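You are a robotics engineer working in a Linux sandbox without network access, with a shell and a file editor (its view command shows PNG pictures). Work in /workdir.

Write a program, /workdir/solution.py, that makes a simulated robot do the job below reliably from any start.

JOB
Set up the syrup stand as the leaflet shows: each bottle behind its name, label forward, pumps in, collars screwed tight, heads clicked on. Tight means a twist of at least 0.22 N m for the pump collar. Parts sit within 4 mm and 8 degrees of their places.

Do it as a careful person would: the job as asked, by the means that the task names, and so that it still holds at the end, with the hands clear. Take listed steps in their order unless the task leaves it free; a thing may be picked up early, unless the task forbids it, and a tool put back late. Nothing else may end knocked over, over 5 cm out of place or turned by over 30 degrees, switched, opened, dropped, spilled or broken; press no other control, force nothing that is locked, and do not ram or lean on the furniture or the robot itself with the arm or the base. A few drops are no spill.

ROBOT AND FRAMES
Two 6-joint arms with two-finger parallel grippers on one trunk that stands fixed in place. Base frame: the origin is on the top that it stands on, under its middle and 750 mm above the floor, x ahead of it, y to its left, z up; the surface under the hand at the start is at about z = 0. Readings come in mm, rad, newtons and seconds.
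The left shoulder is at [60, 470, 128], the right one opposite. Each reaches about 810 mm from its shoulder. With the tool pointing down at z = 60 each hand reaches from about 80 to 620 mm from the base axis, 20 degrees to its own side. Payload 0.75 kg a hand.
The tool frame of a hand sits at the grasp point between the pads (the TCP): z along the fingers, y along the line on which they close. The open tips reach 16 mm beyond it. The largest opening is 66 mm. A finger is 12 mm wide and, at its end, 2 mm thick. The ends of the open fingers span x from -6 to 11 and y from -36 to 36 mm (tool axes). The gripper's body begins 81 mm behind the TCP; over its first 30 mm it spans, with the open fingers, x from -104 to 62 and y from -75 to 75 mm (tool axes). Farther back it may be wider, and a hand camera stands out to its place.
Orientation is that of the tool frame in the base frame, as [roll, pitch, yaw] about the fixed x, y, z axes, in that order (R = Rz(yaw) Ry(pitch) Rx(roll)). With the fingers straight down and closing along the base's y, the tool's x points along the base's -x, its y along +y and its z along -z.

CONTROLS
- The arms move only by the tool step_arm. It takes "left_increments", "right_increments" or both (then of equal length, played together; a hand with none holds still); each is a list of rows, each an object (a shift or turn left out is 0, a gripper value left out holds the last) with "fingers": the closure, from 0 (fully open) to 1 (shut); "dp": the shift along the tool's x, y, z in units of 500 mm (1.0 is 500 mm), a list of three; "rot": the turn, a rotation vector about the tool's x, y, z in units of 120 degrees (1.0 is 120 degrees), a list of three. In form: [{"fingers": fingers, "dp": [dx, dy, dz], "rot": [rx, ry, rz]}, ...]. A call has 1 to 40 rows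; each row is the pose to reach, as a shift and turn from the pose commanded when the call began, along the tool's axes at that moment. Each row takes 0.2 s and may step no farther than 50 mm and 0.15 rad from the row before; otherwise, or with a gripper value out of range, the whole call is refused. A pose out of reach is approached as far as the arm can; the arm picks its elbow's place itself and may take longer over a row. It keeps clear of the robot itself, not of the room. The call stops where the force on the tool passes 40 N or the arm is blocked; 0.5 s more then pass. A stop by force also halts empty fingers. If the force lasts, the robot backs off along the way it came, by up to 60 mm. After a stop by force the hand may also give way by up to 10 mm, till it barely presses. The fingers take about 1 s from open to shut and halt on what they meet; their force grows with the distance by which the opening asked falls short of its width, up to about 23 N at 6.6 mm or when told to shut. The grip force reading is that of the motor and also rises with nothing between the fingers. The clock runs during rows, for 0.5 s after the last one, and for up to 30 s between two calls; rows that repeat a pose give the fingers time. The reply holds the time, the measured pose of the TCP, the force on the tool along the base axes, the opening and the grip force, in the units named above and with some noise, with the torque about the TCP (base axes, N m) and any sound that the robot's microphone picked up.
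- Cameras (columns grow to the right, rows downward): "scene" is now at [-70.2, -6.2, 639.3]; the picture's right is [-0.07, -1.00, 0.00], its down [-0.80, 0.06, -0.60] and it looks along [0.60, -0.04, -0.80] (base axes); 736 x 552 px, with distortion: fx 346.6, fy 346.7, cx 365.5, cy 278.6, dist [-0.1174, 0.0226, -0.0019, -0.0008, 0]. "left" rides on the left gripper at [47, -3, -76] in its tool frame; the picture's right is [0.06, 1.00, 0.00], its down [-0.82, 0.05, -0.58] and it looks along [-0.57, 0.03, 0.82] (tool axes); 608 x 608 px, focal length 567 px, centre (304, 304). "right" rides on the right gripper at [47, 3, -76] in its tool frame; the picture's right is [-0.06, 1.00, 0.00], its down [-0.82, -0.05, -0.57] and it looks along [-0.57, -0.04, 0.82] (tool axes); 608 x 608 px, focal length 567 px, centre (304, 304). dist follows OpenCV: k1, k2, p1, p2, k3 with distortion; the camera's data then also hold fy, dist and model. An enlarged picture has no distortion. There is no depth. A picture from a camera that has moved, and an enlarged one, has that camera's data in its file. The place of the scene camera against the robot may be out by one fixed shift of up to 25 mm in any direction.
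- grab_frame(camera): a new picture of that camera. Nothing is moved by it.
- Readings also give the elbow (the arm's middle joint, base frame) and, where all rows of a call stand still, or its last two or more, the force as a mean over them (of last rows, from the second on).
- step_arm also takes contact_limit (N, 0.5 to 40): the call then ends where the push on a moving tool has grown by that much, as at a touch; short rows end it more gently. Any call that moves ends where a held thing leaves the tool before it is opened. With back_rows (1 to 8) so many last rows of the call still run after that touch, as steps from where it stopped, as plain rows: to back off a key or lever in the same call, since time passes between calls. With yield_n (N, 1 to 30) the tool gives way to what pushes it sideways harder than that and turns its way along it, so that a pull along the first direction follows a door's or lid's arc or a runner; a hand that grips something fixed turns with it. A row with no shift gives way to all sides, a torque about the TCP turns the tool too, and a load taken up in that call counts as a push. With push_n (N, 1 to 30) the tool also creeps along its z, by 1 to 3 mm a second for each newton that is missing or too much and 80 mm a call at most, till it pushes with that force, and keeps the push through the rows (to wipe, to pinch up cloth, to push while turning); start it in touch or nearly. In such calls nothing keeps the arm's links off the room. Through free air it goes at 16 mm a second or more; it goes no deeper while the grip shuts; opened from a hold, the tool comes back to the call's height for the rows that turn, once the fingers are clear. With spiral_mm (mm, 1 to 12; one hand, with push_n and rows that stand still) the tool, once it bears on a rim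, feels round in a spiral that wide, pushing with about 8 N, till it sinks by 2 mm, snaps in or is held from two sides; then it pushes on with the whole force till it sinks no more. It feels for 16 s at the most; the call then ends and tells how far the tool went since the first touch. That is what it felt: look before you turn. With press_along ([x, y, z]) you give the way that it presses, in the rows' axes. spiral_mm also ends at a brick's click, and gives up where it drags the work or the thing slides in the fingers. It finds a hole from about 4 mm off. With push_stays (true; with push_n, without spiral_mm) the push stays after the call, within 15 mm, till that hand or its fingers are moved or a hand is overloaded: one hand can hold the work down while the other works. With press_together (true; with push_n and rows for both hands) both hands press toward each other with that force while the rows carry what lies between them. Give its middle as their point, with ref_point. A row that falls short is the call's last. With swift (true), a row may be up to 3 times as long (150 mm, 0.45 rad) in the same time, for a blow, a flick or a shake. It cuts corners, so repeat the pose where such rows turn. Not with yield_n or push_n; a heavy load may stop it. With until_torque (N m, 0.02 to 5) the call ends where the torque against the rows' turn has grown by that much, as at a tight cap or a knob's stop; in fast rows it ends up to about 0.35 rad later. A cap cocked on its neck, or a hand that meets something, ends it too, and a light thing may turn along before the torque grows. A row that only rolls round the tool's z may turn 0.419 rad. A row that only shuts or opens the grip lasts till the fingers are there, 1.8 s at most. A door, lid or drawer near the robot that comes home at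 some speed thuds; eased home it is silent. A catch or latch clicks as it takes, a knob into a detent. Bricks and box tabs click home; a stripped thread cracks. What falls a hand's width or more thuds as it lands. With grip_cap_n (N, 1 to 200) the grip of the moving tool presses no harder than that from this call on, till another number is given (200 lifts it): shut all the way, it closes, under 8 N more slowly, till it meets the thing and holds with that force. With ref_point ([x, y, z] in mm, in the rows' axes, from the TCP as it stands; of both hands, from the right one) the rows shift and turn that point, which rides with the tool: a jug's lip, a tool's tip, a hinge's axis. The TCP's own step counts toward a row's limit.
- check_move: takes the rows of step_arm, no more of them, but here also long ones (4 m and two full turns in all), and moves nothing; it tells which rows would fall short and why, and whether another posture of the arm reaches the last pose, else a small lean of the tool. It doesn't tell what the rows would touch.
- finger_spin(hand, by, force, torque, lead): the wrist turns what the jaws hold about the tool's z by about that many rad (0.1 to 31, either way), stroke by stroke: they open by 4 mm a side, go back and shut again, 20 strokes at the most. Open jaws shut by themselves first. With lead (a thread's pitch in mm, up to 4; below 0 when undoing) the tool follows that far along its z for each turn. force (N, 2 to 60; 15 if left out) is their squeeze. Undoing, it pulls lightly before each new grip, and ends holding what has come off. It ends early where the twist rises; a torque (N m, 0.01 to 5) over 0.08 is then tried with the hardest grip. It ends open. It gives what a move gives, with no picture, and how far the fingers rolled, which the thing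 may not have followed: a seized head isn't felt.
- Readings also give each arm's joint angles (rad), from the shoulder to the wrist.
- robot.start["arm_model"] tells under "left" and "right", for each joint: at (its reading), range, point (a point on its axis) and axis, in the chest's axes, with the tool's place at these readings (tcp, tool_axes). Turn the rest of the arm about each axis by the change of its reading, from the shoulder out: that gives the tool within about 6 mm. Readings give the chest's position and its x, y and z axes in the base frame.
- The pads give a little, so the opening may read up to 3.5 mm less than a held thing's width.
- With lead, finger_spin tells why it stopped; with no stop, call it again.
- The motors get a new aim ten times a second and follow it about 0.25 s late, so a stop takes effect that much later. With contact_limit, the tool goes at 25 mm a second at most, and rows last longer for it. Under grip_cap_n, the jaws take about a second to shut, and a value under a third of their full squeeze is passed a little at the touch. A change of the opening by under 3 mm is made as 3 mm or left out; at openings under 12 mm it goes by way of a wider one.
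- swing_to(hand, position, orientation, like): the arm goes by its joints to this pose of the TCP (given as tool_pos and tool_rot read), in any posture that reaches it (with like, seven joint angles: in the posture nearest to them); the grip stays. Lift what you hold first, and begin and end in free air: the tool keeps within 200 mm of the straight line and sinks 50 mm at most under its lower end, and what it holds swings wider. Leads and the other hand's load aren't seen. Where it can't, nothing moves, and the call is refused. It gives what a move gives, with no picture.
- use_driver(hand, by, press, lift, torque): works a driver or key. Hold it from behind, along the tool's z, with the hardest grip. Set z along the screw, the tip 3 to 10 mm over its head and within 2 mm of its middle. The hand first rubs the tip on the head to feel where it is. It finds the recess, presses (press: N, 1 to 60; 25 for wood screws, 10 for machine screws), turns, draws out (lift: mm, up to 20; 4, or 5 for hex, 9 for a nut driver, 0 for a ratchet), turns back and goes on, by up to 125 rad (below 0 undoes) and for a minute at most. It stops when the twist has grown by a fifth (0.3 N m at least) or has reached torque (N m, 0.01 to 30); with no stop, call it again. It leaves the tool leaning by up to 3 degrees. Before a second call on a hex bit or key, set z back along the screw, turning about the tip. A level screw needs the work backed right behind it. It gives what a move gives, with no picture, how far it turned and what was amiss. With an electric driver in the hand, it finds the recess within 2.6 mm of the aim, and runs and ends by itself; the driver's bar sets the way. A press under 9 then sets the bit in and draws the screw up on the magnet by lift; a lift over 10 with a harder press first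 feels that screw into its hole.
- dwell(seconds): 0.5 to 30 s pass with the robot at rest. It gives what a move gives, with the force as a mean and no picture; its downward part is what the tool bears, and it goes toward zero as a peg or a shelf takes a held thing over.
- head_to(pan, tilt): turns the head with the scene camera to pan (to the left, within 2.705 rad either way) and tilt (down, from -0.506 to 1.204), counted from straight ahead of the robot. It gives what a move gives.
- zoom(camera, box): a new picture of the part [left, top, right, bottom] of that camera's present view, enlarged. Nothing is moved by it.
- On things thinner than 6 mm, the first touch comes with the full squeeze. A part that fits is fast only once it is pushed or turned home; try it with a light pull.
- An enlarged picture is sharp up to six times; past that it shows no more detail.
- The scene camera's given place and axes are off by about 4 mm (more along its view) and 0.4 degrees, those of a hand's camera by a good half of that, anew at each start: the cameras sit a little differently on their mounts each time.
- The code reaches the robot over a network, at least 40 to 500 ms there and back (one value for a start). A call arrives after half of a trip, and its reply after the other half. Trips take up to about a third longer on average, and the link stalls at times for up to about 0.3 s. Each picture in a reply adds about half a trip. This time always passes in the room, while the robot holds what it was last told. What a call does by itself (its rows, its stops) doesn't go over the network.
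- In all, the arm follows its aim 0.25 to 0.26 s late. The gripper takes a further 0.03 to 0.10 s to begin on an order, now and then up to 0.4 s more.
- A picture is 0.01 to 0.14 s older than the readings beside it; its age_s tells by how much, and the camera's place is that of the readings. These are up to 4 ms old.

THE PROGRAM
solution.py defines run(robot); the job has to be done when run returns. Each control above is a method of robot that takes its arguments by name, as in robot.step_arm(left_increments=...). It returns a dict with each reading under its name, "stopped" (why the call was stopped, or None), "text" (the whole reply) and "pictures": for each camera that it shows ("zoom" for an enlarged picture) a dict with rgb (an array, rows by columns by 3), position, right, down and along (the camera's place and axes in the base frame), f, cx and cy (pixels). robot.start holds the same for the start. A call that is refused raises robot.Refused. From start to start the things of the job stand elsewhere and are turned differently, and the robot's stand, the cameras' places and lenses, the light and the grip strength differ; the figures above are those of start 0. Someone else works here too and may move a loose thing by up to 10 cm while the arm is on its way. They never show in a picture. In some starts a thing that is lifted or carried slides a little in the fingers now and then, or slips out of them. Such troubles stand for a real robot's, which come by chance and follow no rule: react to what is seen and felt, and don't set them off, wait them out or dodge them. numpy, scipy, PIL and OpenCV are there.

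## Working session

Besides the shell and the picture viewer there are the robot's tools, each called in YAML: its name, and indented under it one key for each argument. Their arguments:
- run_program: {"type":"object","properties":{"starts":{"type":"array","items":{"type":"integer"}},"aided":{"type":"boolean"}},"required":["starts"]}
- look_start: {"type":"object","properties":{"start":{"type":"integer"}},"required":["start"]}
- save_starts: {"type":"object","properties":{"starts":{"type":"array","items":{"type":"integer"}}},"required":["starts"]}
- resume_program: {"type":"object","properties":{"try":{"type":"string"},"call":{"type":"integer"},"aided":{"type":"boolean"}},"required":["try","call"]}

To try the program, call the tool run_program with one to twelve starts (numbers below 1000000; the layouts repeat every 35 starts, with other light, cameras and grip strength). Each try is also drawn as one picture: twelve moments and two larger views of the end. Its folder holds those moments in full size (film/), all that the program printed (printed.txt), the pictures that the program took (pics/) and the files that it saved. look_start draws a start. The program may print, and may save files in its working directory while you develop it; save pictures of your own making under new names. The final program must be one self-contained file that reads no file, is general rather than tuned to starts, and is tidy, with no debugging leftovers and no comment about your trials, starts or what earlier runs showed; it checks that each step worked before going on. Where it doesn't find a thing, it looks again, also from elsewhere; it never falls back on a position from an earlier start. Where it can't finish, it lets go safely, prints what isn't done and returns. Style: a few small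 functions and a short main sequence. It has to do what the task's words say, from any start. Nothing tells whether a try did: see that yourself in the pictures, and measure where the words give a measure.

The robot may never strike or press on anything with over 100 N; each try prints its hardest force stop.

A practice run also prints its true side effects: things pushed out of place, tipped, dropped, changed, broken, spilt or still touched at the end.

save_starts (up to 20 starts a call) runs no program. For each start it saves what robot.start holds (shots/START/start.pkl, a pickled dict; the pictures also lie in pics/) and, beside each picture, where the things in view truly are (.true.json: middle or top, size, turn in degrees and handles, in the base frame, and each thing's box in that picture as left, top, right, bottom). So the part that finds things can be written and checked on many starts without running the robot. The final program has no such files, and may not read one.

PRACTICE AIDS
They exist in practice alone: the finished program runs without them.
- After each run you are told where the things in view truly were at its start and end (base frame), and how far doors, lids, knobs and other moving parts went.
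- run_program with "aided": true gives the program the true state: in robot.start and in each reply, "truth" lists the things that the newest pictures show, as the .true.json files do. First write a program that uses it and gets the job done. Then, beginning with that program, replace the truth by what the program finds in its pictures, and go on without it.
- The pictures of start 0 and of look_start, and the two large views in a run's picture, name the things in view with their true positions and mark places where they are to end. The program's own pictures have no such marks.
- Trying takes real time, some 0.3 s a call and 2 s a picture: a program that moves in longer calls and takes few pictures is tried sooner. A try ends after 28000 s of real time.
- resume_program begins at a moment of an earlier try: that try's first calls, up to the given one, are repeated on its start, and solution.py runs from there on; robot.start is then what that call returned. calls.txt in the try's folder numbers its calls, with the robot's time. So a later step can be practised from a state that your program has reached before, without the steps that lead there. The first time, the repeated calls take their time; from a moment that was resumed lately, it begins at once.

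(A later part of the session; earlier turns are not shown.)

```bash
cd /workdir && cat src/d_arm.py
```

```text
# ---------------------------------------------------------------- arms

UPPER_ARM, ELBOW_OFFSET, FOREARM, WRIST = 305.94, 0.1974, 300.0, 199.7
JOINT_RANGE = np.array([[-3.0, -1.75, -1.0, -2.9, 0.25, -2.95], [3.0, 1.18, 3.05, 2.9, 2.15, 2.95]])
SAG, DEAD_BAND = np.array([0, 15, 6, 0, 1, 0]) / 1000, np.array([2.5, 10, 6, 2, 2, 2]) / 1000


class Arm:
    """One arm, moved in true poses: its readings are corrected by `error`, which is found by eye."""

    def __init__(self, robot, name):
        self.robot, self.name = robot, name
        self.shoulder = np.add(robot.start["arm_model"][name]["point"][1], robot.start["chest position"])
        # joint offsets, camera mount, arm base
        self.error = np.zeros(18)
        self.spread = spread_of([1.5, 1, 1, 4, 2, 1.5], [2] * 3, [0.3] * 3, [12, 12, 3], [0.3] * 3)
        self.way = np.zeros(6)  # the direction in which each joint last went
        self.friction = 5.0     # the most that `bears` has read in free air
        self.load = self.held = None    # the part in the hand and its pose there
        self.origin = self.goal = None  # where that was taken and where it is to go
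        self.read(robot.start)
        self.mount = inv(self.forward(self.q)) @ View(robot.start["pictures"][name]).pose

    def forward(self, q):
        """Tool poses as read, for joint angles."""
        waist, upper, fore = q[..., 0], q[..., 1] + ELBOW_OFFSET, q[..., 1] + q[..., 2]
        out, up = (UPPER_ARM * f(upper) + FOREARM * f(fore) for f in (np.sin, np.cos))
        wrist = self.shoulder + np.stack([out * np.cos(waist), out * np.sin(waist), up], -1)
        turn = Rotation.from_euler("ZY", np.stack([waist, fore], -1)) * Rotation.from_euler("ZYZ", q[..., 3:])
        return frame(wrist, turn.as_matrix()) @ upright(z=WRIST)

    def inverse(self, T):
        """Joint angles for tool poses as read."""
        x, y, z = (T[..., :3, 3] - WRIST * T[..., :3, 2] - self.shoulder).T
        cosine = (x * x + y * y + z * z - UPPER_ARM ** 2 - FOREARM ** 2) / (2 * UPPER_ARM * FOREARM)
        waist, bend = np.arctan2(y, x), np.arccos(np.clip(cosine, -1, 1))
        upper = np.arctan2(np.hypot(x, y), z) - np.arctan2(FOREARM * np.sin(bend), UPPER_ARM + FOREARM * np.cos(bend))
        forearm = Rotation.from_euler("ZY", np.stack([waist, upper + bend], -1))
        wrist = (forearm.inv() * Rotation.from_matrix(T[..., :3, :3])).as_euler("ZYZ")
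        return np.concatenate([np.stack([waist, upper - ELBOW_OFFSET, bend + ELBOW_OFFSET], -1), wrist], -1)

    def base(self, error):
        return frame(self.shoulder) @ nudge(error[12:]) @ frame(-self.shoulder)

    def tool(self):
        return self.base(self.error) @ self.forward(self.q + np.radians(self.error[:6]))

    def camera(self, q, error):
        return self.base(error) @ self.forward(q + np.radians(error[:6])) @ self.mount @ nudge(error[6:12])

    def joints(self, T):
        """Joint readings at which the tool truly is at T."""
        return self.inverse(inv(self.base(self.error)) @ T) - np.radians(self.error[:6])

    def room(self, T):
        """How far the joints are from their ends (rad), and the wrist from the end of its reach (170 mm)."""
        q = self.joints(T)
        reach = (UPPER_ARM + FOREARM) * np.cos((q[..., 2] - ELBOW_OFFSET) / 2)
        return np.minimum(np.minimum(q - JOINT_RANGE[0], JOINT_RANGE[1] - q).min(-1), (600 - reach) / 170)

    def aimed(self, T, point, up=0):
        """Tool poses, shifted level till the camera sees a point that many degrees above the picture's middle."""
        camera = T @ self.mount @ nudge([0, 0, 0, up, 0, 0])
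        eye, ray = camera[..., :3, 3], camera[..., :3, 2]
        return frame(point - eye - ray * (point[2] - eye[..., 2:]) / ray[..., 2:]) @ T

    def bearing(self, T):
        """The direction from the shoulder to a pose."""
        return np.degrees(np.arctan2(*(T[:3, 3] - self.shoulder)[1::-1]))

    def line(self, poses, step=30):
        """Poses, one a row, on straight lines through the given ones, easing in and out."""
        marks = []
        for T in poses:
            yaw, *lean = Rotation.from_matrix((T @ DOWN)[:3, :3]).as_euler("ZYX", degrees=True)
            marks.append(np.r_[T[:3, 3], self.bearing(T) + wrap(yaw - self.bearing(T)), lean])
        rows = []
        for a, b in zip(marks, marks[1:]):
            size = max(norm((b - a)[:3]) / step, np.abs(b - a)[3:].sum() / 5.5)
            n = int(size + min(size, 2)) + 1
            speed = np.minimum(np.minimum(np.arange(n), np.arange(n)[::-1]) + 1, 3)
            rows += list(a + np.outer(speed.cumsum() / speed.sum(), b - a))
        rows = np.array(rows)
        return frame(rows[:, :3], Rotation.from_euler("ZYX", rows[:, 3:], degrees=True).as_matrix()) @ DOWN

    def read(self, reply):
        value = lambda key: np.array(reply[f"{self.name}_{key}"], float)
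        self.q = self.inverse(frame(value("tool_pos"), Rotation.from_euler("xyz", value("tool_rot")).as_matrix()))
        self.opening, self.twist = float(value("opening")), -value("moment") @ self.tool()[:3, 2]
        # the upward force on the tool, taken from the shoulder's torque, which friction blurs least
        (*out, up), (*level, vertical) = self.tool()[:3, 3] - self.shoulder, value("ft_force")
        self.bears = vertical - up * np.dot(level, out) / np.dot(out, out)
        return reply

    def rows(self, path):
        """Rows that lead through true poses; a joint that turns round is led across its dead band."""
        way, mark = self.way, self.q
        aims = [mark - SAG + way * DEAD_BAND]
        for q in self.joints(path):
            moved = np.abs(q - mark) > 0.002
            way, mark = np.where(moved, np.sign(q - mark), way), np.where(moved, q, mark)
            aims.append(q - SAG + way * DEAD_BAND)
        aims = self.forward(np.array(aims))
        return [{"dp": (D[:3, 3] / 500).tolist(), "rot": (rotvec(D) / np.radians(120)).tolist()}
                for D in inv(aims[0]) @ aims[1:]], way

    def play(self, rows, **options):
        return self.read(self.robot.step_arm(**{self.name + "_increments": rows}, **options))

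    def follow(self, path, **options):
        if self.room(path).min() < -0.15:
            raise Trouble(f"the {self.name} arm cannot reach")
        for part in np.array_split(path, len(path) // 39 + 1):
            rows, self.way = self.rows(part)
            reply = self.play(rows + rows[-1:], **options)
            if reply["stopped"]:
                break
        return reply

    def move(self, T, step=30, **options):
        return self.follow(self.line([self.tool(), T], step), **options)

    def settle(self, T):
        """Correct the tool's pose till the readings say that it is at T."""
        for _ in range(3):
            if max(norm((T - self.tool())[:3, 3] * [1, 1, 0.6]), 60 * norm(rotvec(inv(T) @ self.tool()))) > 1.3:
                self.move(T, 10)

    def creep(self, T, step, force=2.5):
        """Go on to T in short moves till the tool bears `force` or something snaps; tells whether it did snap."""
        way, miss = (T - self.tool())[:3, 3], 0
        for left in np.linspace(1, 0, int(norm(way) / step) + 2)[1:]:
            aim = frame(-left * way) @ T
            reply = self.move(aim + 0.35 * miss, 10)
            miss, snapped = self.tool() - aim, "snap" in reply["text"]
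            if snapped or reply["stopped"] or self.bears > self.friction + force:
                break
        if self.bears > self.friction + 1:
            self.move(frame(way / norm(way) * (self.friction - self.bears) / 2.5) @ self.tool(), 10)
        return snapped

    def grip(self, opening, **options):
        """Set the fingers' opening; 0 shuts them on what is between."""
        return self.play([{"fingers": float(np.clip(1 - opening / 66, 0, 1))}] * 2, **options)

    def roll(self, by, **options):
        """Turn the hand about its own axis (rad)."""
        n = int(abs(by) / 0.4) + 1
        return self.play([{"rot": [0, 0, np.degrees(by) * (k + 1) / n / 120]} for k in range(n)], **options)

    def holds(self, kind):
        return abs(self.opening - kind.width) < 4

    def fingers(self):
        return [(shape, self.tool() @ upright(y=side * self.opening / 2)) for side, shape in FINGERS.items()]

    def look(self):
        view = View(self.robot.grab_frame(camera=self.name)["pictures"][self.name])
        self.q = self.inverse(view.pose @ inv(self.mount))
        view.pose, view.fingers = self.camera(self.q, self.error), self.fingers()
        if self.load:
            self.load.pose = self.tool() @ self.held
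        return view
```

```bash
cd /workdir && cat src/e_cell.py
```

```text
# ---------------------------------------------------------------- knowing where things are

FIXED = 0.01  # the spread of what is not to be fitted


class Eyes:
    """What is on the table, in a frame whose heights count from the stand's foot."""

    def __init__(self, robot):
        self.robot, self.arms = robot, [Arm(robot, "left"), Arm(robot, "right")]
        self.things, self.mistaken, self.slots = [], [], [Slot(y) for y in (-85, 0, 85)]
        self.sunk, self.scene, self.stand, self.rack = 0, None, None, None

    def others(self, *skip):
        """Shapes and poses of everything known but `skip`, the robot's own feet included."""
        feet = [(ARM_BASE.shape, arm.base(arm.error) @ upright(*arm.shoulder[:2])) for arm in self.arms]
        return feet + [(MAST.shape, upright())] + [(t.kind.shape, t.pose) for t in self.things if t not in skip]

    def placed(self):
        return [part for slot in self.slots for part in slot.parts]

    def loose(self, kind):
        return [t for t in self.things if t.kind in (kind, kind.fallen) and t not in self.placed()]

    def missing(self, kind):
        return 3 - sum(t.kind in (kind, kind.fallen) for t in self.things)

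    def forget(self, thing):
        """Give up a part that is not where it was thought to be, if it is one that can stray."""
        if thing.kind is HEAD or (thing.kind is not PUMP and thing not in self.placed()):
            for things in (self.things, *(slot.parts for slot in self.slots)):
                things[:] = [t for t in things if t is not thing]
            self.mistaken.append(thing)

    def seat(self, slot, height=0):
        """A pose over a pocket's floor, with x towards the name plate."""
        return self.stand.pose @ upright(0, slot.y, 10 + height, 180)

    def zoom(self, corners):
        """An enlarged scene picture that takes in the given points."""
        uv = self.scene.pixels(apply(inv(self.scene.pose), corners))
        limits = np.r_[uv.min(0).clip(0), np.minimum(uv.max(0), self.scene.rgb.shape[1::-1])]
        view = View(self.robot.zoom(camera="scene", box=[int(x) for x in limits])["pictures"]["zoom"])
        view.pose, view.fingers = raised(view.pose, -self.sunk), self.arms[0].fingers() + self.arms[1].fingers()
        return view

    def overview(self):
        return self.zoom(box(0, 650, -520, 400, 0, 270))

    def close_up(self, thing):
        points = thing.kind.shape.sparse
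        return self.zoom(apply(thing.pose, box(*np.c_[points.min(0) - 22, points.max(0) + 22].ravel())))

    def locate(self, view, thing, sigmas, axes=None):
        """The pose near the thing's own that matches the view best, and its support; a spout is sought all round.

        The sigmas are of shifts and of turns about its grip, along its own axes or the given ones."""
        view.blockers, kind = self.others(thing), thing.kind
        spread = spread_of(sigmas[:5], sigmas[5] if len(kind.yaws) > 1 else FIXED)

        def match(pose):
            pivot = frame(apply(pose, [0, 0, kind.grip]), (pose if axes is None else axes)[:3, :3])
            moved = lambda x: pivot @ nudge(x) @ inv(pivot) @ pose
            x, _, support = fit(kind.shape, view, lambda x: inv(view.pose) @ moved(x), np.zeros(6), spread)
            return moved(x), support

        pose, support = match(thing.pose)
        turn = best_turn(kind.shape, view, pose) if kind is HEAD else 0
        return match(pose @ upright(yaw=turn)) if turn else (pose, support)

    def in_sight(self, view, thing, points):
        view.blockers = self.others(thing)
        return view.shows(apply(inv(view.pose) @ thing.pose, points)).mean() > 0.7

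    def gaps(self, points, *skip):
        """How far each point is from the nearest thing."""
        return np.min([shape.distance(apply(inv(T), points)) for shape, T in self.others(*skip)], 0)

    def find(self, kind, views, count):
        """Add the best matches for things of a kind that stand on the table, `count` at the most."""
        found, top = [], [0, 0, 0.75 * kind.shape.sparse[:, 2].max()]
        for view in views:
            view.blockers, spots = self.others(), grid(*[(*side, kind.step) for side in kind.area], (1,))
            spots = spots[view.shows(apply(inv(view.pose), spots + top))]
            rows = scan(kind.shape, view, spots[self.gaps(spots + top) > kind.width / 3], kind.yaws, kind.step)
            for score, *spot, yaw in rows[np.argsort(-rows[:, 0])][:400]:
                if score < kind.sure - 0.1:
                    break
                view.blockers, thing = self.others(), Thing(kind, upright(*spot, yaw))
                if all(apart(t.pose, thing.pose) > 25 + kind.width for t in found) \
                        and all(apart(t.pose, thing.pose) > 12 for t in self.mistaken if t.kind is kind) \
                        and view.shows(apply(inv(view.pose), [np.add(spot, top)]))[0]:
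                    thing.pose, support = self.locate(view, thing, (kind.step, kind.step, 1.5, FIXED, FIXED, 4))
                    thing.quality = (score + support) / 2 * self.plausible(view, thing)
                    found.append(thing)
                    if thing.quality > kind.sure:
                        self.things.append(thing)
        best = sorted((t for t in found if t in self.things), key=lambda t: -t.quality)[:count]
        self.things = [t for t in self.things if t not in found] + best
        return best

    def find_missing(self, kind, views):
        for sought in (kind, kind.fallen):
            if sought and self.missing(kind):
                self.find(sought, views, self.missing(kind))

    def plausible(self, view, thing):
        """Note a bottle's hue. A fallen one has to lie free and be vivid but not like wood; a collar is golden."""
        if thing.kind is BOTTLE:
            thing.hue = view.tint(thing.pose, box(-20, 20, -20, 20, 101, 101) + box(-23, 23, -18, 18, 99, 99), 0.5)[0]
        if thing.kind is FALLEN:
            top = apply(thing.pose, grid((-60, 30, 6), (-18, 19, 6), (48, 49)))
            shown = top[view.shows(apply(inv(view.pose), top))]
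            thing.hue, saturation = view.tint(frame(), shown, 0.33) if len(shown) > 30 else (0, 0)
            return saturation > 0.5 and not 12 < thing.hue < 33 and self.gaps(top - (0, 0, 24)).min() > 0
        if thing.kind is COLLAR:
            hue, saturation = view.tint(thing.pose, lathe((11, 18), (14, 16), n=12))
            return 28 < hue < 85 and saturation > 0.22
        return True

    def read_plate(self, view, slot):
        """The hue of a slot's name plate; not a number if that is hidden."""
        patch = grid((-42, -41), (slot.y + 23, slot.y + 30), (14, 24))
        return view.tint(self.stand.pose, patch)[0] if self.in_sight(view, self.stand, patch) else np.nan

    def read_faces(self, view, bottle):
        """Note for each face that shows whether it has the label's rows: band, pale strip, name, pale field."""
        pose, support = self.locate(view, bottle, (3, 3, 1.5, FIXED, FIXED, 3))
        for yaw in range(0, 360, 90):
            eye = apply(inv(pose @ upright(yaw=yaw)), view.pose[:3, 3]) - (25, 0, 60)
            points = apply(upright(yaw=yaw), [(25, y, z + dz) for z in (82, 77, 70, 52) for dz in range(-4, 5)
                                              for y in range(-14, 15)])
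            if support > BOTTLE.least and eye[0] > 0.2 * norm(eye) and self.in_sight(view, bottle, points):
                colours = view.colours(pose, points).reshape(4, 9, -1, 3).mean(2)
                band, strip, name, paper = np.log(colours.min(2) + 0.04)
                pale = np.minimum(strip, paper)
                bottle.faces[yaw] = np.minimum(pale - name, (pale - band) / 3).max() > 0.1

    def find_stand(self, view):
        """Find the stand and count the heights from its foot; tells whether it is there."""
        if not self.find(STAND, [view], 1):
            return False
        self.stand = self.things[-1]
        self.stand.pose, _ = self.locate(self.close_up(self.stand), self.stand, (5, 5, 12, FIXED, FIXED, 1))
        self.sunk = self.stand.pose[2, 3]
        for posed in (self.stand, self.scene, view):
            posed.pose = raised(posed.pose, -self.sunk)
        return True

    def find_furniture(self):
        """Find the stand, the leaflet and the rack with its pumps, if need be with the head turned otherwise."""
        for pan, tilt in ((0, 1.05), (-0.25, 0.95), (0.1, 1.2)):
            self.robot.head_to(pan=pan, tilt=tilt)
            self.scene = View(self.robot.grab_frame(camera="scene")["pictures"]["scene"])
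            self.things, self.sunk = [], 0
            if self.find_stand(whole := self.overview()):
                self.find(LEAFLET, [whole], 1)
                if self.find(RACK, [whole], 1):
                    self.rack = self.things[-1]
                    self.things += [Thing(PUMP, self.rack.pose @ upright(0, y, 124)) for y in (-55, 0, 55)]
                    return
        raise Trouble("the stand and the rack are not both to be seen")

    def track(self, carrier):
        """Follow the stand or the rack, with what it carries, if it has been shifted; tells whether it has."""
        load = self.placed() if carrier is self.stand else [t for t in self.loose(PUMP) if t.pose[2, 3] < 130]
        pose, support = self.locate(self.close_up(carrier), carrier, (4, 4, FIXED, FIXED, FIXED, 1.5))
        if support < 0.55:
            known, self.things = self.things, [t for t in self.things if t not in (carrier, *load)]
            found = self.find(carrier.kind, [self.overview()], 1)
            self.things, pose = known, (*found, carrier)[0].pose
        shift = pose @ inv(carrier.pose)
        if max(apart(shift @ end, end) for end in (carrier.pose @ upright(y=y) for y in (-85, 85))) < 2:
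            return False
        for thing in (carrier, *load):
            thing.pose = shift @ thing.pose
        return True

    def find_parts(self):
        """Forget the loose parts that have gone from their places and look for all that are missing."""
        views = [self.zoom(box(*TABLE[0], *side, 0, 140)) for side in ((-70, TABLE[1][1]), (TABLE[1][0], -40))]
        for kind in (BOTTLE, COLLAR, HEAD):
            for thing in self.loose(kind):
                supports = [self.locate(view, thing, (2, 2, 2, FIXED, FIXED, 2))[1] for view in views
                            if thing.pose[2, 3] < 20 and self.in_sight(view, thing, thing.kind.shape.sparse)]
                if max(supports, default=1) < 0.62:
                    self.things.remove(thing)
        for kind in (BOTTLE, COLLAR, HEAD):
            self.find_missing(kind, views)


# ---------------------------------------------------------------- planning moves

CRUISE, HOVER, BLOCKED = 215, 45, 1e4  # the hand's least height under way; its distance for a last look; a cost
YAWS = np.arange(0, 360, 15)


def grasps(kind):
    """Tool poses in a part's frame, by tilt and yaw: as the fingers come, as they hold, and a penalty.

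    Fingers that come at a head askew push its spout aside as they shut."""
    tilts, yaws, skew = np.array([0, 10, -10, 20, -20, 30, -30, 45]), YAWS, 0 * YAWS
    if kind is FALLEN:
        tilts, yaws, skew = np.arange(-60, 61, 15), np.array([0, 180]), np.zeros(2)
    if kind is HEAD:
        skew = np.tile(np.arange(-60, 61, 10), 2)
        yaws = skew + np.repeat([0, 180], 13)
    come, hold = (np.array([[hand_pose([0, 0, kind.grip], yaw, tilt) @ upright(z=-8 - abs(tilt) / 15) for yaw in row]
                            for tilt in tilts]) for row in (yaws, yaws - skew + skew.clip(-40, 40)))
    return come, hold, 0.8 * np.abs(tilts)[:, None] + np.maximum(np.abs(skew) - 25, 0)


class Cell(Eyes):
    """The two arms among the things."""

    def cost(self, arm, poses, opening, skip=(), loaded=False, margin=22, least_gap=-2, least_room=0.04):
        """A penalty for each tool pose that lies flat or nears a thing, the table or the end of the arm's reach."""
        balls = hand_balls(opening)
        if loaded:
            balls = np.vstack([balls, np.pad(apply(arm.held, arm.load.kind.shape.sparse), ((0, 0), (0, 1)))])
        P = apply(poses, balls[:, :3])
        gaps = np.minimum(self.gaps(P, arm.load, *skip), np.where(balls[:, 3] > 15, P[..., 2], np.inf))
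        gap = (gaps - balls[:, 3]).min(1)
        room = arm.room(poses)
        return (np.maximum(margin - gap, 0) ** 3 / 80 + np.square(np.maximum(0.35 - room, 0)) * 500
                + BLOCKED * ((gap < least_gap) | (room < least_room) | (poses[:, 2, 2] > -0.35)))

    def site_cost(self, arm, kind, site, G):
        """The penalty for taking or leaving a part at `site` with each of the grasps G."""
        T = (site @ G).reshape(-1, 4, 4)
        own = [t for t in self.things if t.kind.grip and apart(t.pose, site) < 15]
        back = T @ upright(z=-HOVER)
        poses = (T, (T + back) / 2, back, raised(T, 30), raised(T, kind.stages[0]), at_least(back, 120),
                 at_least(back, 165), at_least(back, CRUISE))
        return np.max([self.cost(arm, P, kind.opening, own) for P in poses], 0).reshape(G.shape[:-2])

    def plan(self, thing, start, goal):
        """Cost, arm and grasp (as the fingers come, as they hold) for one hand to bring a part from start to goal."""
        options, (come, hold, penalty) = [], grasps(thing.kind)
        tilts = np.degrees(np.arccos(-hold[..., 2, 2].clip(-1, 1)))
        if thing.kind is HEAD and goal[2, 3] > 0:  # it is held and seen best from above
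            penalty += np.square(tilts) / 20
        for arm in self.arms:
            if max(apart(site, frame(arm.shoulder)) for site in (start, goal)) < 750:
                leave = self.site_cost(arm, thing.kind, goal, hold)
                if len(thing.kind.yaws) == 1:
                    leave = leave.min(1, keepdims=True)
                else:  # a long roll of the wrist is awkward, the more so with the hand tilted
                    rolls = [arm.joints((site @ hold).reshape(-1, 4, 4))[:, 5] for site in (start, goal)]
                    leave += np.square(np.subtract(*rolls)).reshape(leave.shape) * (0.5 + tilts / 15)
                total = self.site_cost(arm, thing.kind, start, come) + leave + penalty
                for other, grasp in thing.tried:
                    total += 120 * (other is arm) * np.exp(-np.square(come - grasp)[..., :3, :3].sum((2, 3)) / 0.4)
                best = np.unravel_index(total.argmin(), total.shape)
                options.append((total[best], arm, come[best], hold[best]))
        return min(options, key=lambda option: option[0], default=(2 * BLOCKED, None, None, None))

    def free_sites(self, thing, *near):
        """Some poses in which a part could stand free on the table, near the given ones."""
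        spots = grid((130, 431, 20), (-160, 161, 20), (10, 11))
        spots = spots[self.gaps(spots, thing) > 55]
        spots = sorted(spots, key=lambda p: max(norm(p - site[:3, 3]) for site in near))[:9:2]
        yaws = range(0, 360, 30) if thing.kind is FALLEN else (180, 270, 90)[:len(thing.kind.yaws)]
        sites = [upright(x, y, 0, yaw) for x, y, _ in spots for yaw in yaws]
        return [site for site in sites if self.gaps(apply(site, thing.kind.shape.sparse), thing).min() > 8]

    def halfway(self, thing, goal):
        """Cost and pose of the best free place on the table for taking a part anew."""
        sites = self.free_sites(thing, thing.pose, goal)
        costs = [self.plan(thing, thing.pose, site)[0] + self.plan(thing, site, goal)[0] for site in sites]
        return (min(costs), sites[np.argmin(costs)]) if sites else (BLOCKED, None)

    def route(self, arm, T):
        """The best path to T: up, across and down; if need be by way of one more point, and turning only there."""
        start, best = arm.tool(), (BLOCKED, None)
        floor = max(start[2, 3], T[2, 3]) if arm.load else CRUISE
        shifts = sorted(grid((-180, 181, 45), (-180, 181, 45)), key=norm)
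        direct = arm.line([start, T])
        for on_the_spot, shift, z in product((0, 1), shifts, floor + np.array([0, 15, 45, 90, 150])):
            detour = (norm(shift) + z - floor) / 3 + 40 * on_the_spot
            if detour < best[0]:
                via = upright(*shift) @ direct[len(direct) // 2]
                turning = [frame(via[:3, 3], end[:3, :3]) for end in (start, T)]
                vias = turning if on_the_spot else [via] if shift.any() else []
                path = arm.line([start, *at_least(np.array([start, *vias, T]), z), T])
                rising, sinking = ((apart(path, end) < 0.1) & (path[:, 2, 3] < z - 0.1) for end in (start, T))
                cost = self.cost(arm, path, arm.opening, loaded=bool(arm.load),
                                 least_gap=np.where(sinking, -6, 7), least_room=-0.11)
                total = np.where(rising, np.minimum(cost, 200), cost).sum() + detour
                best = min(best, (total, path), key=lambda option: option[0])
        if best[1] is None:
            raise Trouble(f"there is no free way for the {arm.name} hand")
        return best[1]

    def park(self, *arms):
        for arm in arms or self.arms:
            T = hand_pose([320, np.sign(arm.shoulder[1]) * 480, 280], 0)
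            if apart(arm.tool(), T) > 30 or arm.tool()[2, 3] < 250:
                arm.follow(self.route(arm, T))

    def travel(self, arm, T):
        self.park(*[other for other in self.arms if other is not arm])
        if arm.follow(self.route(arm, T))["stopped"] or norm((arm.tool() - T)[:3, 3]) > 20:
            raise Trouble(f"the {arm.name} hand was stopped on its way")
        arm.friction = np.clip(arm.bears, arm.friction, 9)

    def observe(self, point, yaw=None, tilt=0, arms=None):
        """Look at a point with a hand's camera, as nearly towards `yaw` as can be; None if no arm gets there."""
        options, turns = [], grid((-90, 91, 15), (-30, 46, 15))
        for arm in arms or self.arms:
            ahead = arm.bearing(frame(point)) if yaw is None else yaw
            poses = arm.aimed(np.array([hand_pose([0, 0, CRUISE], ahead + turn, lean) for turn, lean in turns]), point)
            cost = self.cost(arm, poses, 66, margin=30) + 0.5 * np.abs(turns - (0, tilt)).sum(1)
            if yaw is None:
                rays = point + np.linspace(0, 0.6, 20)[:, None, None] * ((poses @ arm.mount)[:, :3, 3] - point)
                cost += 200 * (self.gaps(rays).min(0) < 5)
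            options.append((cost.min(), arm, poses[cost.argmin()]))
        cost, arm, T = min(options, key=lambda option: option[0])
        if cost < BLOCKED:
            self.travel(arm, T)
            return arm.look()

    def calibrate(self, arm):
        """Learn how far the arm's readings are off from views of the stand, the best match first."""
        def match(view, q):
            view.blockers = self.others(self.stand)
            return fit(STAND.shape, view, lambda error: inv(arm.camera(q, error)) @ self.stand.pose,
                       arm.error, arm.spread + spread_of([0.03] * 6, [0] * 12))

        side, views = np.sign(arm.shoulder[1]), []
        for turn, tilt, along in ((0, 0, 40), (65, 0, 0), (20, 15, 60), (-45, 30, 40), (-25, -15, 0), (-110, 0, 60)):
            point = apply(self.stand.pose, [0, side * along, 20])
            if view := self.observe(point, arm.bearing(self.stand.pose) + side * turn, tilt, [arm]):
                views.append((view, arm.q))
        for used in range(max(len(views), 3)):
            matches = [match(*view) for view in views]
            supports = [support for _, _, support in matches]
            if max(supports, default=0) > 0.6:
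                arm.error, arm.spread, _ = matches[np.argmax(supports)]
                del views[np.argmax(supports)]
            elif used < 3:
                raise Trouble(f"the {arm.name} hand's camera does not make out the stand")

    def survey(self):
        self.park()
        self.track(self.stand)
        if self.loose(PUMP):
            self.track(self.rack)
        self.find_parts()

    def comb(self, kind):
        """Look for missing parts with the hands' cameras, first where the scene camera does not see."""
        spots = grid(*[(*side, 20) for side in kind.area], (10, 11))
        spots, self.scene.blockers = spots[self.gaps(spots) > 15], self.others()
        worth = np.where(self.scene.shows(apply(inv(self.scene.pose), spots)), 1.0, 10)
        worth /= 200 + norm(spots - (self.stand if kind is BOTTLE else self.rack).pose[:3, 3], axis=1)
        near = norm(spots[:, None] - spots, axis=2) < 60
        while self.missing(kind) and worth.any():
            best = np.argmax((near @ worth) * (worth > 0))
            worth[near[best]] = 0
            if view := self.observe(spots[best]):
                self.find_missing(kind, [view])
                worth[view.shows(apply(inv(view.pose), spots[:, None] + box(-15, 15, -15, 15, 0, 0))).all(1)] = 0

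    def seek(self, kind):
        """The loose parts of a kind."""
        if self.missing(kind) and kind is not PUMP:
            self.comb(kind)
        if not self.loose(kind):
            self.mistaken = []
            raise Trouble(f"no {kind.name} is to be found")
        return self.loose(kind)
```

```bash
cd /workdir && cat src/f_job.py
```

```text
# ---------------------------------------------------------------- handling

def sight(cell, arm, thing, sigmas):
    """Correct a thing's pose by a look from the hand, if need be by a second one from farther off."""
    pose, support = cell.locate(arm.look(), thing, sigmas)
    if support < thing.kind.least:
        arm.move(arm.tool() @ upright(z=-20), 10)
        pose, support = cell.locate(arm.look(), thing, sigmas)
    if support < thing.kind.least:
        cell.forget(thing)
        raise Trouble(f"a {thing.kind.name} is not where it should be")
    thing.pose = pose


def refit(cell, arm, view, near, far):
    """Correct how the hand holds its part: by a little, or by more if that matches the view clearly better."""
    little, more = (cell.locate(view, arm.load, sigmas, arm.tool()) for sigmas in (near, far))
    pose, support = more if more[1] > little[1] + 0.05 else little
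    if support > 0.45:
        arm.load.pose, arm.held = pose, inv(arm.tool()) @ pose


def check_grip(arm):
    if not arm.holds(arm.load.kind):
        raise Trouble(f"a {arm.load.kind.name} has slipped from the fingers")


def gauge(cell, arm):
    """Check that the hand still holds its part and measure how, since it may have slid; gives the picture."""
    check_grip(arm)
    view = arm.look()
    if arm.load.kind in (BOTTLE, FALLEN):  # its foot is out of the hand camera's sight
        refit(cell, arm, cell.close_up(arm.load), (1.5, 1.5, 1.5, 1, 1.5, 1.5), (3, 1.5, 4, 1, 6, 3))
        refit(cell, arm, view, (1.5, 1, 1.5, 0.3, 0.3, 1), (4, 1.5, 5, 0.3, 0.3, 2))
    else:
        refit(cell, arm, view, (1.5, 1, 1.5, 1, 1, 2), (4, 1.5, 5, 1.5 if arm.load.kind is PUMP else 4, 7, 5))
    return view


def close_in(cell, arm, thing, grasp):
    """From just above, bring the open fingers round a thing."""
    arm.move(thing.pose @ grasp @ upright(z=-27), 10)
    arm.creep(thing.pose @ grasp, 10)
    if (inv(arm.tool()) @ thing.pose @ grasp)[2, 3] > 6:
        raise Trouble(f"the fingers met something on their way to a {thing.kind.name}")
    sight(cell, arm, thing, (1.5, 1.5, 1, FIXED, FIXED, 2))
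    arm.settle(thing.pose @ grasp)


def approach(cell, thing, goal):
    """Bring the hand that suits a part and its goal over the part; gives the arm and the grasp."""
    for _ in range(3):
        cost, arm, come, hold = cell.plan(thing, thing.pose, goal)
        if cost > BLOCKED:
            break
        expected, lean = thing.pose, FIXED if thing.pose[2, 3] < 150 else 3
        arm.grip(thing.kind.opening, grip_cap_n=200)
        thing.tried.append((arm, come))
        cell.travel(arm, thing.pose @ come @ upright(z=-HOVER))
        sight(cell, arm, thing, (4, 4, 2, lean, lean, 4))
        if abs(yaw_of(inv(expected) @ thing.pose)) < 12:
            return arm, come, hold
        thing.tried.pop()
    raise Trouble(f"a {thing.kind.name} is out of reach")


def pick(cell, thing, goal):
    """Lift a part in a grasp that suits its goal; gives the arm."""
    arm, come, hold = approach(cell, thing, goal)
    close_in(cell, arm, thing, come)
    held, origin = inv(arm.tool()) @ thing.pose @ come @ inv(hold), thing.pose
    arm.grip(0)
    if not arm.holds(thing.kind):
        raise Trouble(f"the fingers missed a {thing.kind.name}")
    arm.load, arm.origin, arm.goal = thing, origin, goal
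    arm.held = upright(y=-apply(held, [0, 0, thing.kind.grip])[1]) @ held
    arm.move(raised(arm.tool(), thing.kind.stages[0]), 15)
    gauge(cell, arm)
    arm.origin = upright(*origin[:3, 3], yaw_of(thing.pose))
    return arm


def take_aim(cell, arm, goal, base):
    """Carry the held part to near its goal and look at what it goes onto; gives the goal as it shows from there."""
    T = raised(goal, arm.load.kind.stages[0]) @ inv(arm.held)
    if base and arm.load.kind in (COLLAR, HEAD):  # the part would hide its base
        aside = arm.aimed(T, np.r_[goal[:2, 3], 165], 22)
        T = aside if cell.cost(arm, aside[None], arm.opening, loaded=True)[0] < 80 else T
    cell.travel(arm, T)
    if base and cell.track(cell.stand):
        raise Trouble("the stand has been shifted")
    view = gauge(cell, arm)
    pose, support = cell.locate(view, base, (1.5, 1.5, 1, FIXED, FIXED, 0.3)) if base else (None, 0)
    return frame((pose - base.pose)[:3, 3]) @ goal if support > 0.68 else goal


def lower(cell, arm, goal, force):
    """Lower the held part towards its goal till the hand bears `force`; gives by how much it has stayed short."""
    high, low = arm.load.kind.stages
    over = lambda height: raised(goal, height) @ inv(arm.held)
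    arm.move(over(high), 15)
    arm.move(over(low), 10)
    gauge(cell, arm)
    arm.settle(over(low))
    arm.creep(over(-4), np.clip(low / 10, 2.6, 10), force)
    gauge(cell, arm)
    return (arm.tool() - over(0))[2, 3]


def let_go(arm, kind):
    arm.grip(kind.opening, grip_cap_n=200)
    arm.move(arm.tool() @ upright(z=-HOVER), 15)


def place(cell, arm, goal, base=None):
    """Put the held part at `goal` and let go; `base` is the thing that it goes into or onto."""
    thing, kind = arm.load, arm.load.kind
    if len(kind.yaws) == 1:
        turns = np.array([upright(yaw=yaw) for yaw in YAWS])
        cost = cell.site_cost(arm, kind, goal, turns @ inv(arm.held))
        goal = goal @ turns[np.argmin(cost + 0.03 * np.abs(wrap(YAWS + yaw_of(goal) - yaw_of(thing.pose))))]
    for force in (3, 5, 8):
        aim = take_aim(cell, arm, goal, base)
        short = lower(cell, arm, aim, force)
        if short < (kind.slack if base else 12):
            thing.pose, thing.tried, arm.load = aim, [], None
            arm.grip(kind.width + 7)
            let_go(arm, kind)
            return
        arm.move(raised(arm.tool(), max(kind.stages[0] - short, 10)), 15)
    raise Trouble(f"a {kind.name} does not go home")


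def ease(cell, thing, goal, direct):
    """Set a part down elsewhere first if that makes its way much easier than `direct`."""
    if direct > 90:
        cost, site = cell.halfway(thing, goal)
        if cost + 50 < direct:
            place(cell, pick(cell, thing, site), site)


def put_on(cell, thing, slot):
    """Bring a part to its place in a slot and check that it sits there."""
    goal, base = cell.seat(slot, thing.kind.seat), (slot.parts or [cell.stand])[-1]
    if slot.parts:
        goal[:2, 3] = base.pose[:2, 3]
    if thing.kind is not PUMP:
        ease(cell, thing, goal, cell.plan(thing, thing.pose, goal)[0])
    arm = pick(cell, thing, goal)
    place(cell, arm, goal, base)
    sight(cell, arm, thing, (1.5, 1.5, thing.kind.slack / 3, 1.5, 1.5, 4))
    if thing.pose[2, 3] > goal[2, 3] + 6:
        raise Trouble(f"a {thing.kind.name} does not sit right")
    thing.pose = goal if base is cell.stand else upright(*thing.pose[:2, 3], goal[2, 3], yaw_of(thing.pose))
    slot.parts.append(thing)


def put_back(cell, arm):
    """Put the held part where it was taken from; if that fails, choose a free place for the next try."""
    try:
        place(cell, arm, arm.origin)
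    except Trouble:
        if arm.load and arm.load.kind is not PUMP:
            cost = lambda site: cell.site_cost(arm, arm.load.kind, site, inv(arm.held)[None])[0]
            arm.origin = min(cell.free_sites(arm.load, arm.tool()), key=cost, default=arm.origin)
        raise


def recover(cell):
    """Put back what a hand still holds, and draw the hands clear."""
    for arm in cell.arms:
        if arm.load and not arm.holds(arm.load.kind):
            arm.load.pose = min(arm.origin, arm.goal, key=lambda site: apart(site, arm.tool()))
            arm.load = None
        if arm.load:
            put_back(cell, arm)
        elif arm.tool()[2, 3] < CRUISE:
            arm.grip(max(arm.opening + 12, 40) if arm.opening < 36 else arm.opening, grip_cap_n=200)
            arm.move(at_least(arm.tool(), CRUISE), 15)


# ---------------------------------------------------------------- the steps of the leaflet

def turn_to_label(cell, bottle):
    """Look at a bottle's faces till it is clear which has the label; its x then points that way."""
    cell.read_faces(cell.close_up(bottle), bottle)
    for yaw in sorted(range(0, 360, 90), key=lambda yaw: -abs(wrap(yaw_of(bottle.pose) + yaw))):
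        if not any(bottle.faces.values()) and len(bottle.faces) < 3 and yaw not in bottle.faces:
            if view := cell.observe(apply(bottle.pose, [0, 0, 70]), yaw_of(bottle.pose) + yaw + 180, 15):
                cell.read_faces(view, bottle)
    yaw = max(range(0, 360, 90), key=lambda yaw: bottle.faces.get(yaw, 0.5))
    bottle.pose = bottle.pose @ upright(yaw=yaw)
    bottle.faces = {(face - yaw) % 360: score for face, score in bottle.faces.items()}


def make_room(cell, slot):
    """Move out the small parts that will be hemmed in once a bottle stands in this slot."""
    for thing in cell.loose(COLLAR) + cell.loose(HEAD):
        if apart(thing.pose, cell.seat(slot)) < 150:
            goal = cell.seat(cell.slots[1], thing.kind.seat)
            now = cell.plan(thing, thing.pose, goal)[0]
            cell.things.append(Thing(BOTTLE, cell.seat(slot)))
            later = cell.plan(thing, thing.pose, goal)[0]
            cell.things.pop()
            if later > now + 60:
                ease(cell, thing, goal, later)


def choose_bottle(cell, slot):
    """The bottle whose colour goes with a slot's name plate; a hidden plate gets the one that is left over."""
    bottles, slots = cell.seek(BOTTLE), [s for s in cell.slots if not s.parts]
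    cell.park()
    view = cell.close_up(cell.stand)
    hues = np.array([cell.read_plate(view, s) for s in slots])
    if np.isnan(hues).sum() > 1 and np.isnan(hues[slots.index(slot)]):
        raise Trouble("a name plate is hidden")
    misfits = np.nan_to_num(np.abs(wrap(hues[:, None] - [bottle.hue for bottle in bottles])), nan=25)
    for i, j in zip(*linear_sum_assignment(misfits)):
        if slots[i] is slot:
            return bottles[j]
    raise Trouble("a bottle is not to be found")


def stand_up(cell, bottle):
    """Make out which end of a fallen bottle has the neck, and stand it on a free place."""
    end_for_end, neck = upright(x=-34.5, yaw=180), np.zeros(2)
    for view in filter(None, (cell.close_up(bottle), cell.observe(apply(bottle.pose, [-17, 0, 56])))):
        pose, _ = cell.locate(view, bottle, (4, 4, 1.5, FIXED, FIXED, 3))
        neck += [view.evidence(FALLEN_NECK, T, 0.25) for T in (pose, pose @ end_for_end)]
    if neck[1] > neck[0]:
        bottle.pose = bottle.pose @ end_for_end
    sites = [site @ inv(TOPPLED) for site in cell.free_sites(bottle, bottle.pose)]
    if not sites:
        raise Trouble("there is no room to stand a bottle up")
    site = min(sites, key=lambda site: cell.plan(bottle, bottle.pose, site)[0])
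    ease(cell, bottle, site, cell.plan(bottle, bottle.pose, site)[0])
    place(cell, pick(cell, bottle, site), site)
    bottle.kind, bottle.pose = BOTTLE, site @ TOPPLED
    cell.survey()


def set_bottle(cell, slot):
    make_room(cell, slot)
    while (bottle := choose_bottle(cell, slot)).kind is FALLEN:
        stand_up(cell, bottle)
    turn_to_label(cell, bottle)
    put_on(cell, bottle, slot)
    cell.survey()
    bottle.faces = {}
    cell.read_faces(cell.close_up(bottle), bottle)
    if not bottle.faces.get(0, True):
        slot.parts.remove(bottle)
        raise Trouble("a label does not face forward")


def easiest(cell, kind, slot):
    """The loose part that lies on the slot already, or else the one that is easiest to bring there."""
    goal = cell.seat(slot, kind.seat)
    return min(cell.seek(kind), key=lambda t: (apart(t.pose, goal) > 30, cell.plan(t, t.pose, goal)[0]))


def set_pump(cell, slot):
    put_on(cell, easiest(cell, PUMP, slot), slot)


def set_collar(cell, slot):
    put_on(cell, easiest(cell, COLLAR, slot), slot)


def tighten(arm):
    """Turn on in small steps with the full grip; tells whether the twist rose well over what is asked."""
    arm.roll(0.06)
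    friction = arm.twist
    arm.grip(0, grip_cap_n=200)
    for _ in range(16):
        arm.roll(0.05)
        if arm.twist - friction > 0.33:
            return True
    return False


def come_over(cell, thing, grasp, height):
    """Bring the nearer hand over a part in the stand, facing away from its shoulder; gives the arm and the grasp."""
    arm = min(cell.arms, key=lambda arm: apart(thing.pose, arm.base(arm.error) @ frame(arm.shoulder)))
    grasp = upright(yaw=arm.bearing(thing.pose) - yaw_of(thing.pose)) @ grasp
    arm.grip(thing.kind.opening, grip_cap_n=200)
    cell.travel(arm, raised(thing.pose @ grasp, height))
    return arm, grasp


def screw(cell, slot):
    """Run a collar down stroke by stroke with a light grip, then tighten it."""
    collar, snug, straight = slot.parts[2], False, hand_pose([0, 0, COLLAR.grip + 8], 0)
    arm, grasp = come_over(cell, collar, straight, HOVER)
    sight(cell, arm, collar, (4, 4, 2, FIXED, FIXED, FIXED))
    close_in(cell, arm, collar, grasp)
    for _ in range(9):
        arm.roll((-1 if snug else -2.7) - arm.q[5])
        sight(cell, arm, collar, (1.5, 1.5, 2.5, FIXED, FIXED, FIXED))
        arm.settle(upright(*collar.pose[:3, 3], yaw_of(arm.tool() @ DOWN)) @ straight)
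        if snug and tighten(arm):
            break
        arm.grip(0, grip_cap_n=10)
        snug = bool(arm.roll(2.7 - arm.q[5], push_n=3, until_torque=0.1)["stopped"])
        arm.grip(COLLAR.opening)
    else:
        raise Trouble("a collar does not get tight")
    let_go(arm, COLLAR)
    sight(cell, arm, collar, (1.5, 1.5, 2.5, FIXED, FIXED, FIXED))
    if collar.pose[2, 3] - cell.seat(slot, TIGHT)[2, 3] > 3.5:
        raise Trouble("a collar is stuck before it is down")
    collar.pose[2, 3] = cell.seat(slot, TIGHT)[2, 3]


def set_head(cell, slot):
    put_on(cell, easiest(cell, HEAD, slot), slot)


def press(cell, arm, head, tips, home):
    """Press a head down with the flat ends of the fingers; tells whether it was heard to click, or is down."""
    T = upright(*head.pose[:2, 3], home[2, 3], yaw_of(head.pose)) @ tips
    arm.grip(15)
    arm.move(raised(T, 18), 10)
    arm.settle(raised(T, 18))
    snapped = arm.creep(raised(T, -19), 3.5, 27)
    down = (arm.tool() - T)[2, 3] < -0.5
    arm.move(raised(T, 27), 12)
    arm.grip(HEAD.opening)
    head.pose, _ = cell.locate(arm.look(), head, (2, 2, 4, 3, 3, 4))
    return snapped or (down and head.pose[2, 3] < home[2, 3] + 2.5)


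def turn_head(cell, head, by):
    """Turn a head on its stem, with a light grip."""
    turned = head.pose @ upright(yaw=by)
    arm, come, _ = approach(cell, head, turned)
    close_in(cell, arm, head, come)
    arm.grip(0, grip_cap_n=10)
    arm.move(head.pose @ upright(yaw=by) @ inv(head.pose) @ arm.tool(), 10)
    let_go(arm, HEAD)
    head.pose = turned


def click(cell, slot):
    """Click a head on, once it points forward."""
    head, home = slot.parts[3], cell.seat(slot, CLICKED)
    arm, tips = come_over(cell, head, hand_pose([0, 0, 38], 0), 22)
    sight(cell, arm, head, (2, 2, 2, 2, 2, 5))
    if abs(askew := yaw_of(inv(home) @ head.pose)) > 4:
        turn_head(cell, head, np.clip(-askew, -60, 60))
        raise Trouble("a head did not point forward")
    if not any(press(cell, arm, head, tips, home) for _ in range(3)):
        raise Trouble("a head does not click")


STEPS = {"bottle in": set_bottle, "pump in": set_pump, "collar on": set_collar, "collar tight": screw,
         "head on": set_head, "head clicked": click}
FIRST_STEP = 0, 1, 2, 4, 6  # the step that puts on the first, the second, ... part


def work(cell):
    """Do each step for all three slots; after a mishap, clear up, look round and try again."""
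    failures, upset = Counter(), False
    turn = lambda slot: (slot.done, failures[slot, slot.done], -slot.y if slot.done else slot.y)
    while (slot := min(cell.slots, key=turn)).done < len(STEPS):
        try:
            if upset:
                recover(cell)
                cell.survey()
            upset = False
            list(STEPS.values())[slot.done](cell, slot)
            slot.done += 1
        except (Trouble, cell.robot.Refused) as trouble:
            failures[slot, slot.done] += 1
            if failures[slot, slot.done] > 5:
                raise
            print(f"Trying again: {trouble}.")
            upset, slot.done = True, min(slot.done, FIRST_STEP[len(slot.parts)])


def run(robot):
    cell = Cell(robot)
    try:
        cell.park()
        cell.find_furniture()
        cell.find_parts()
        for arm in cell.arms:
            cell.calibrate(arm)
        cell.survey()
        work(cell)
    except Exception as trouble:
        print(f"Stopped: {trouble}. Not done:", [list(STEPS)[slot.done:] for slot in cell.slots])
        for _ in range(3):
            with suppress(Trouble, robot.Refused):
                recover(cell)
    with suppress(Trouble, robot.Refused):
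        cell.park()
```

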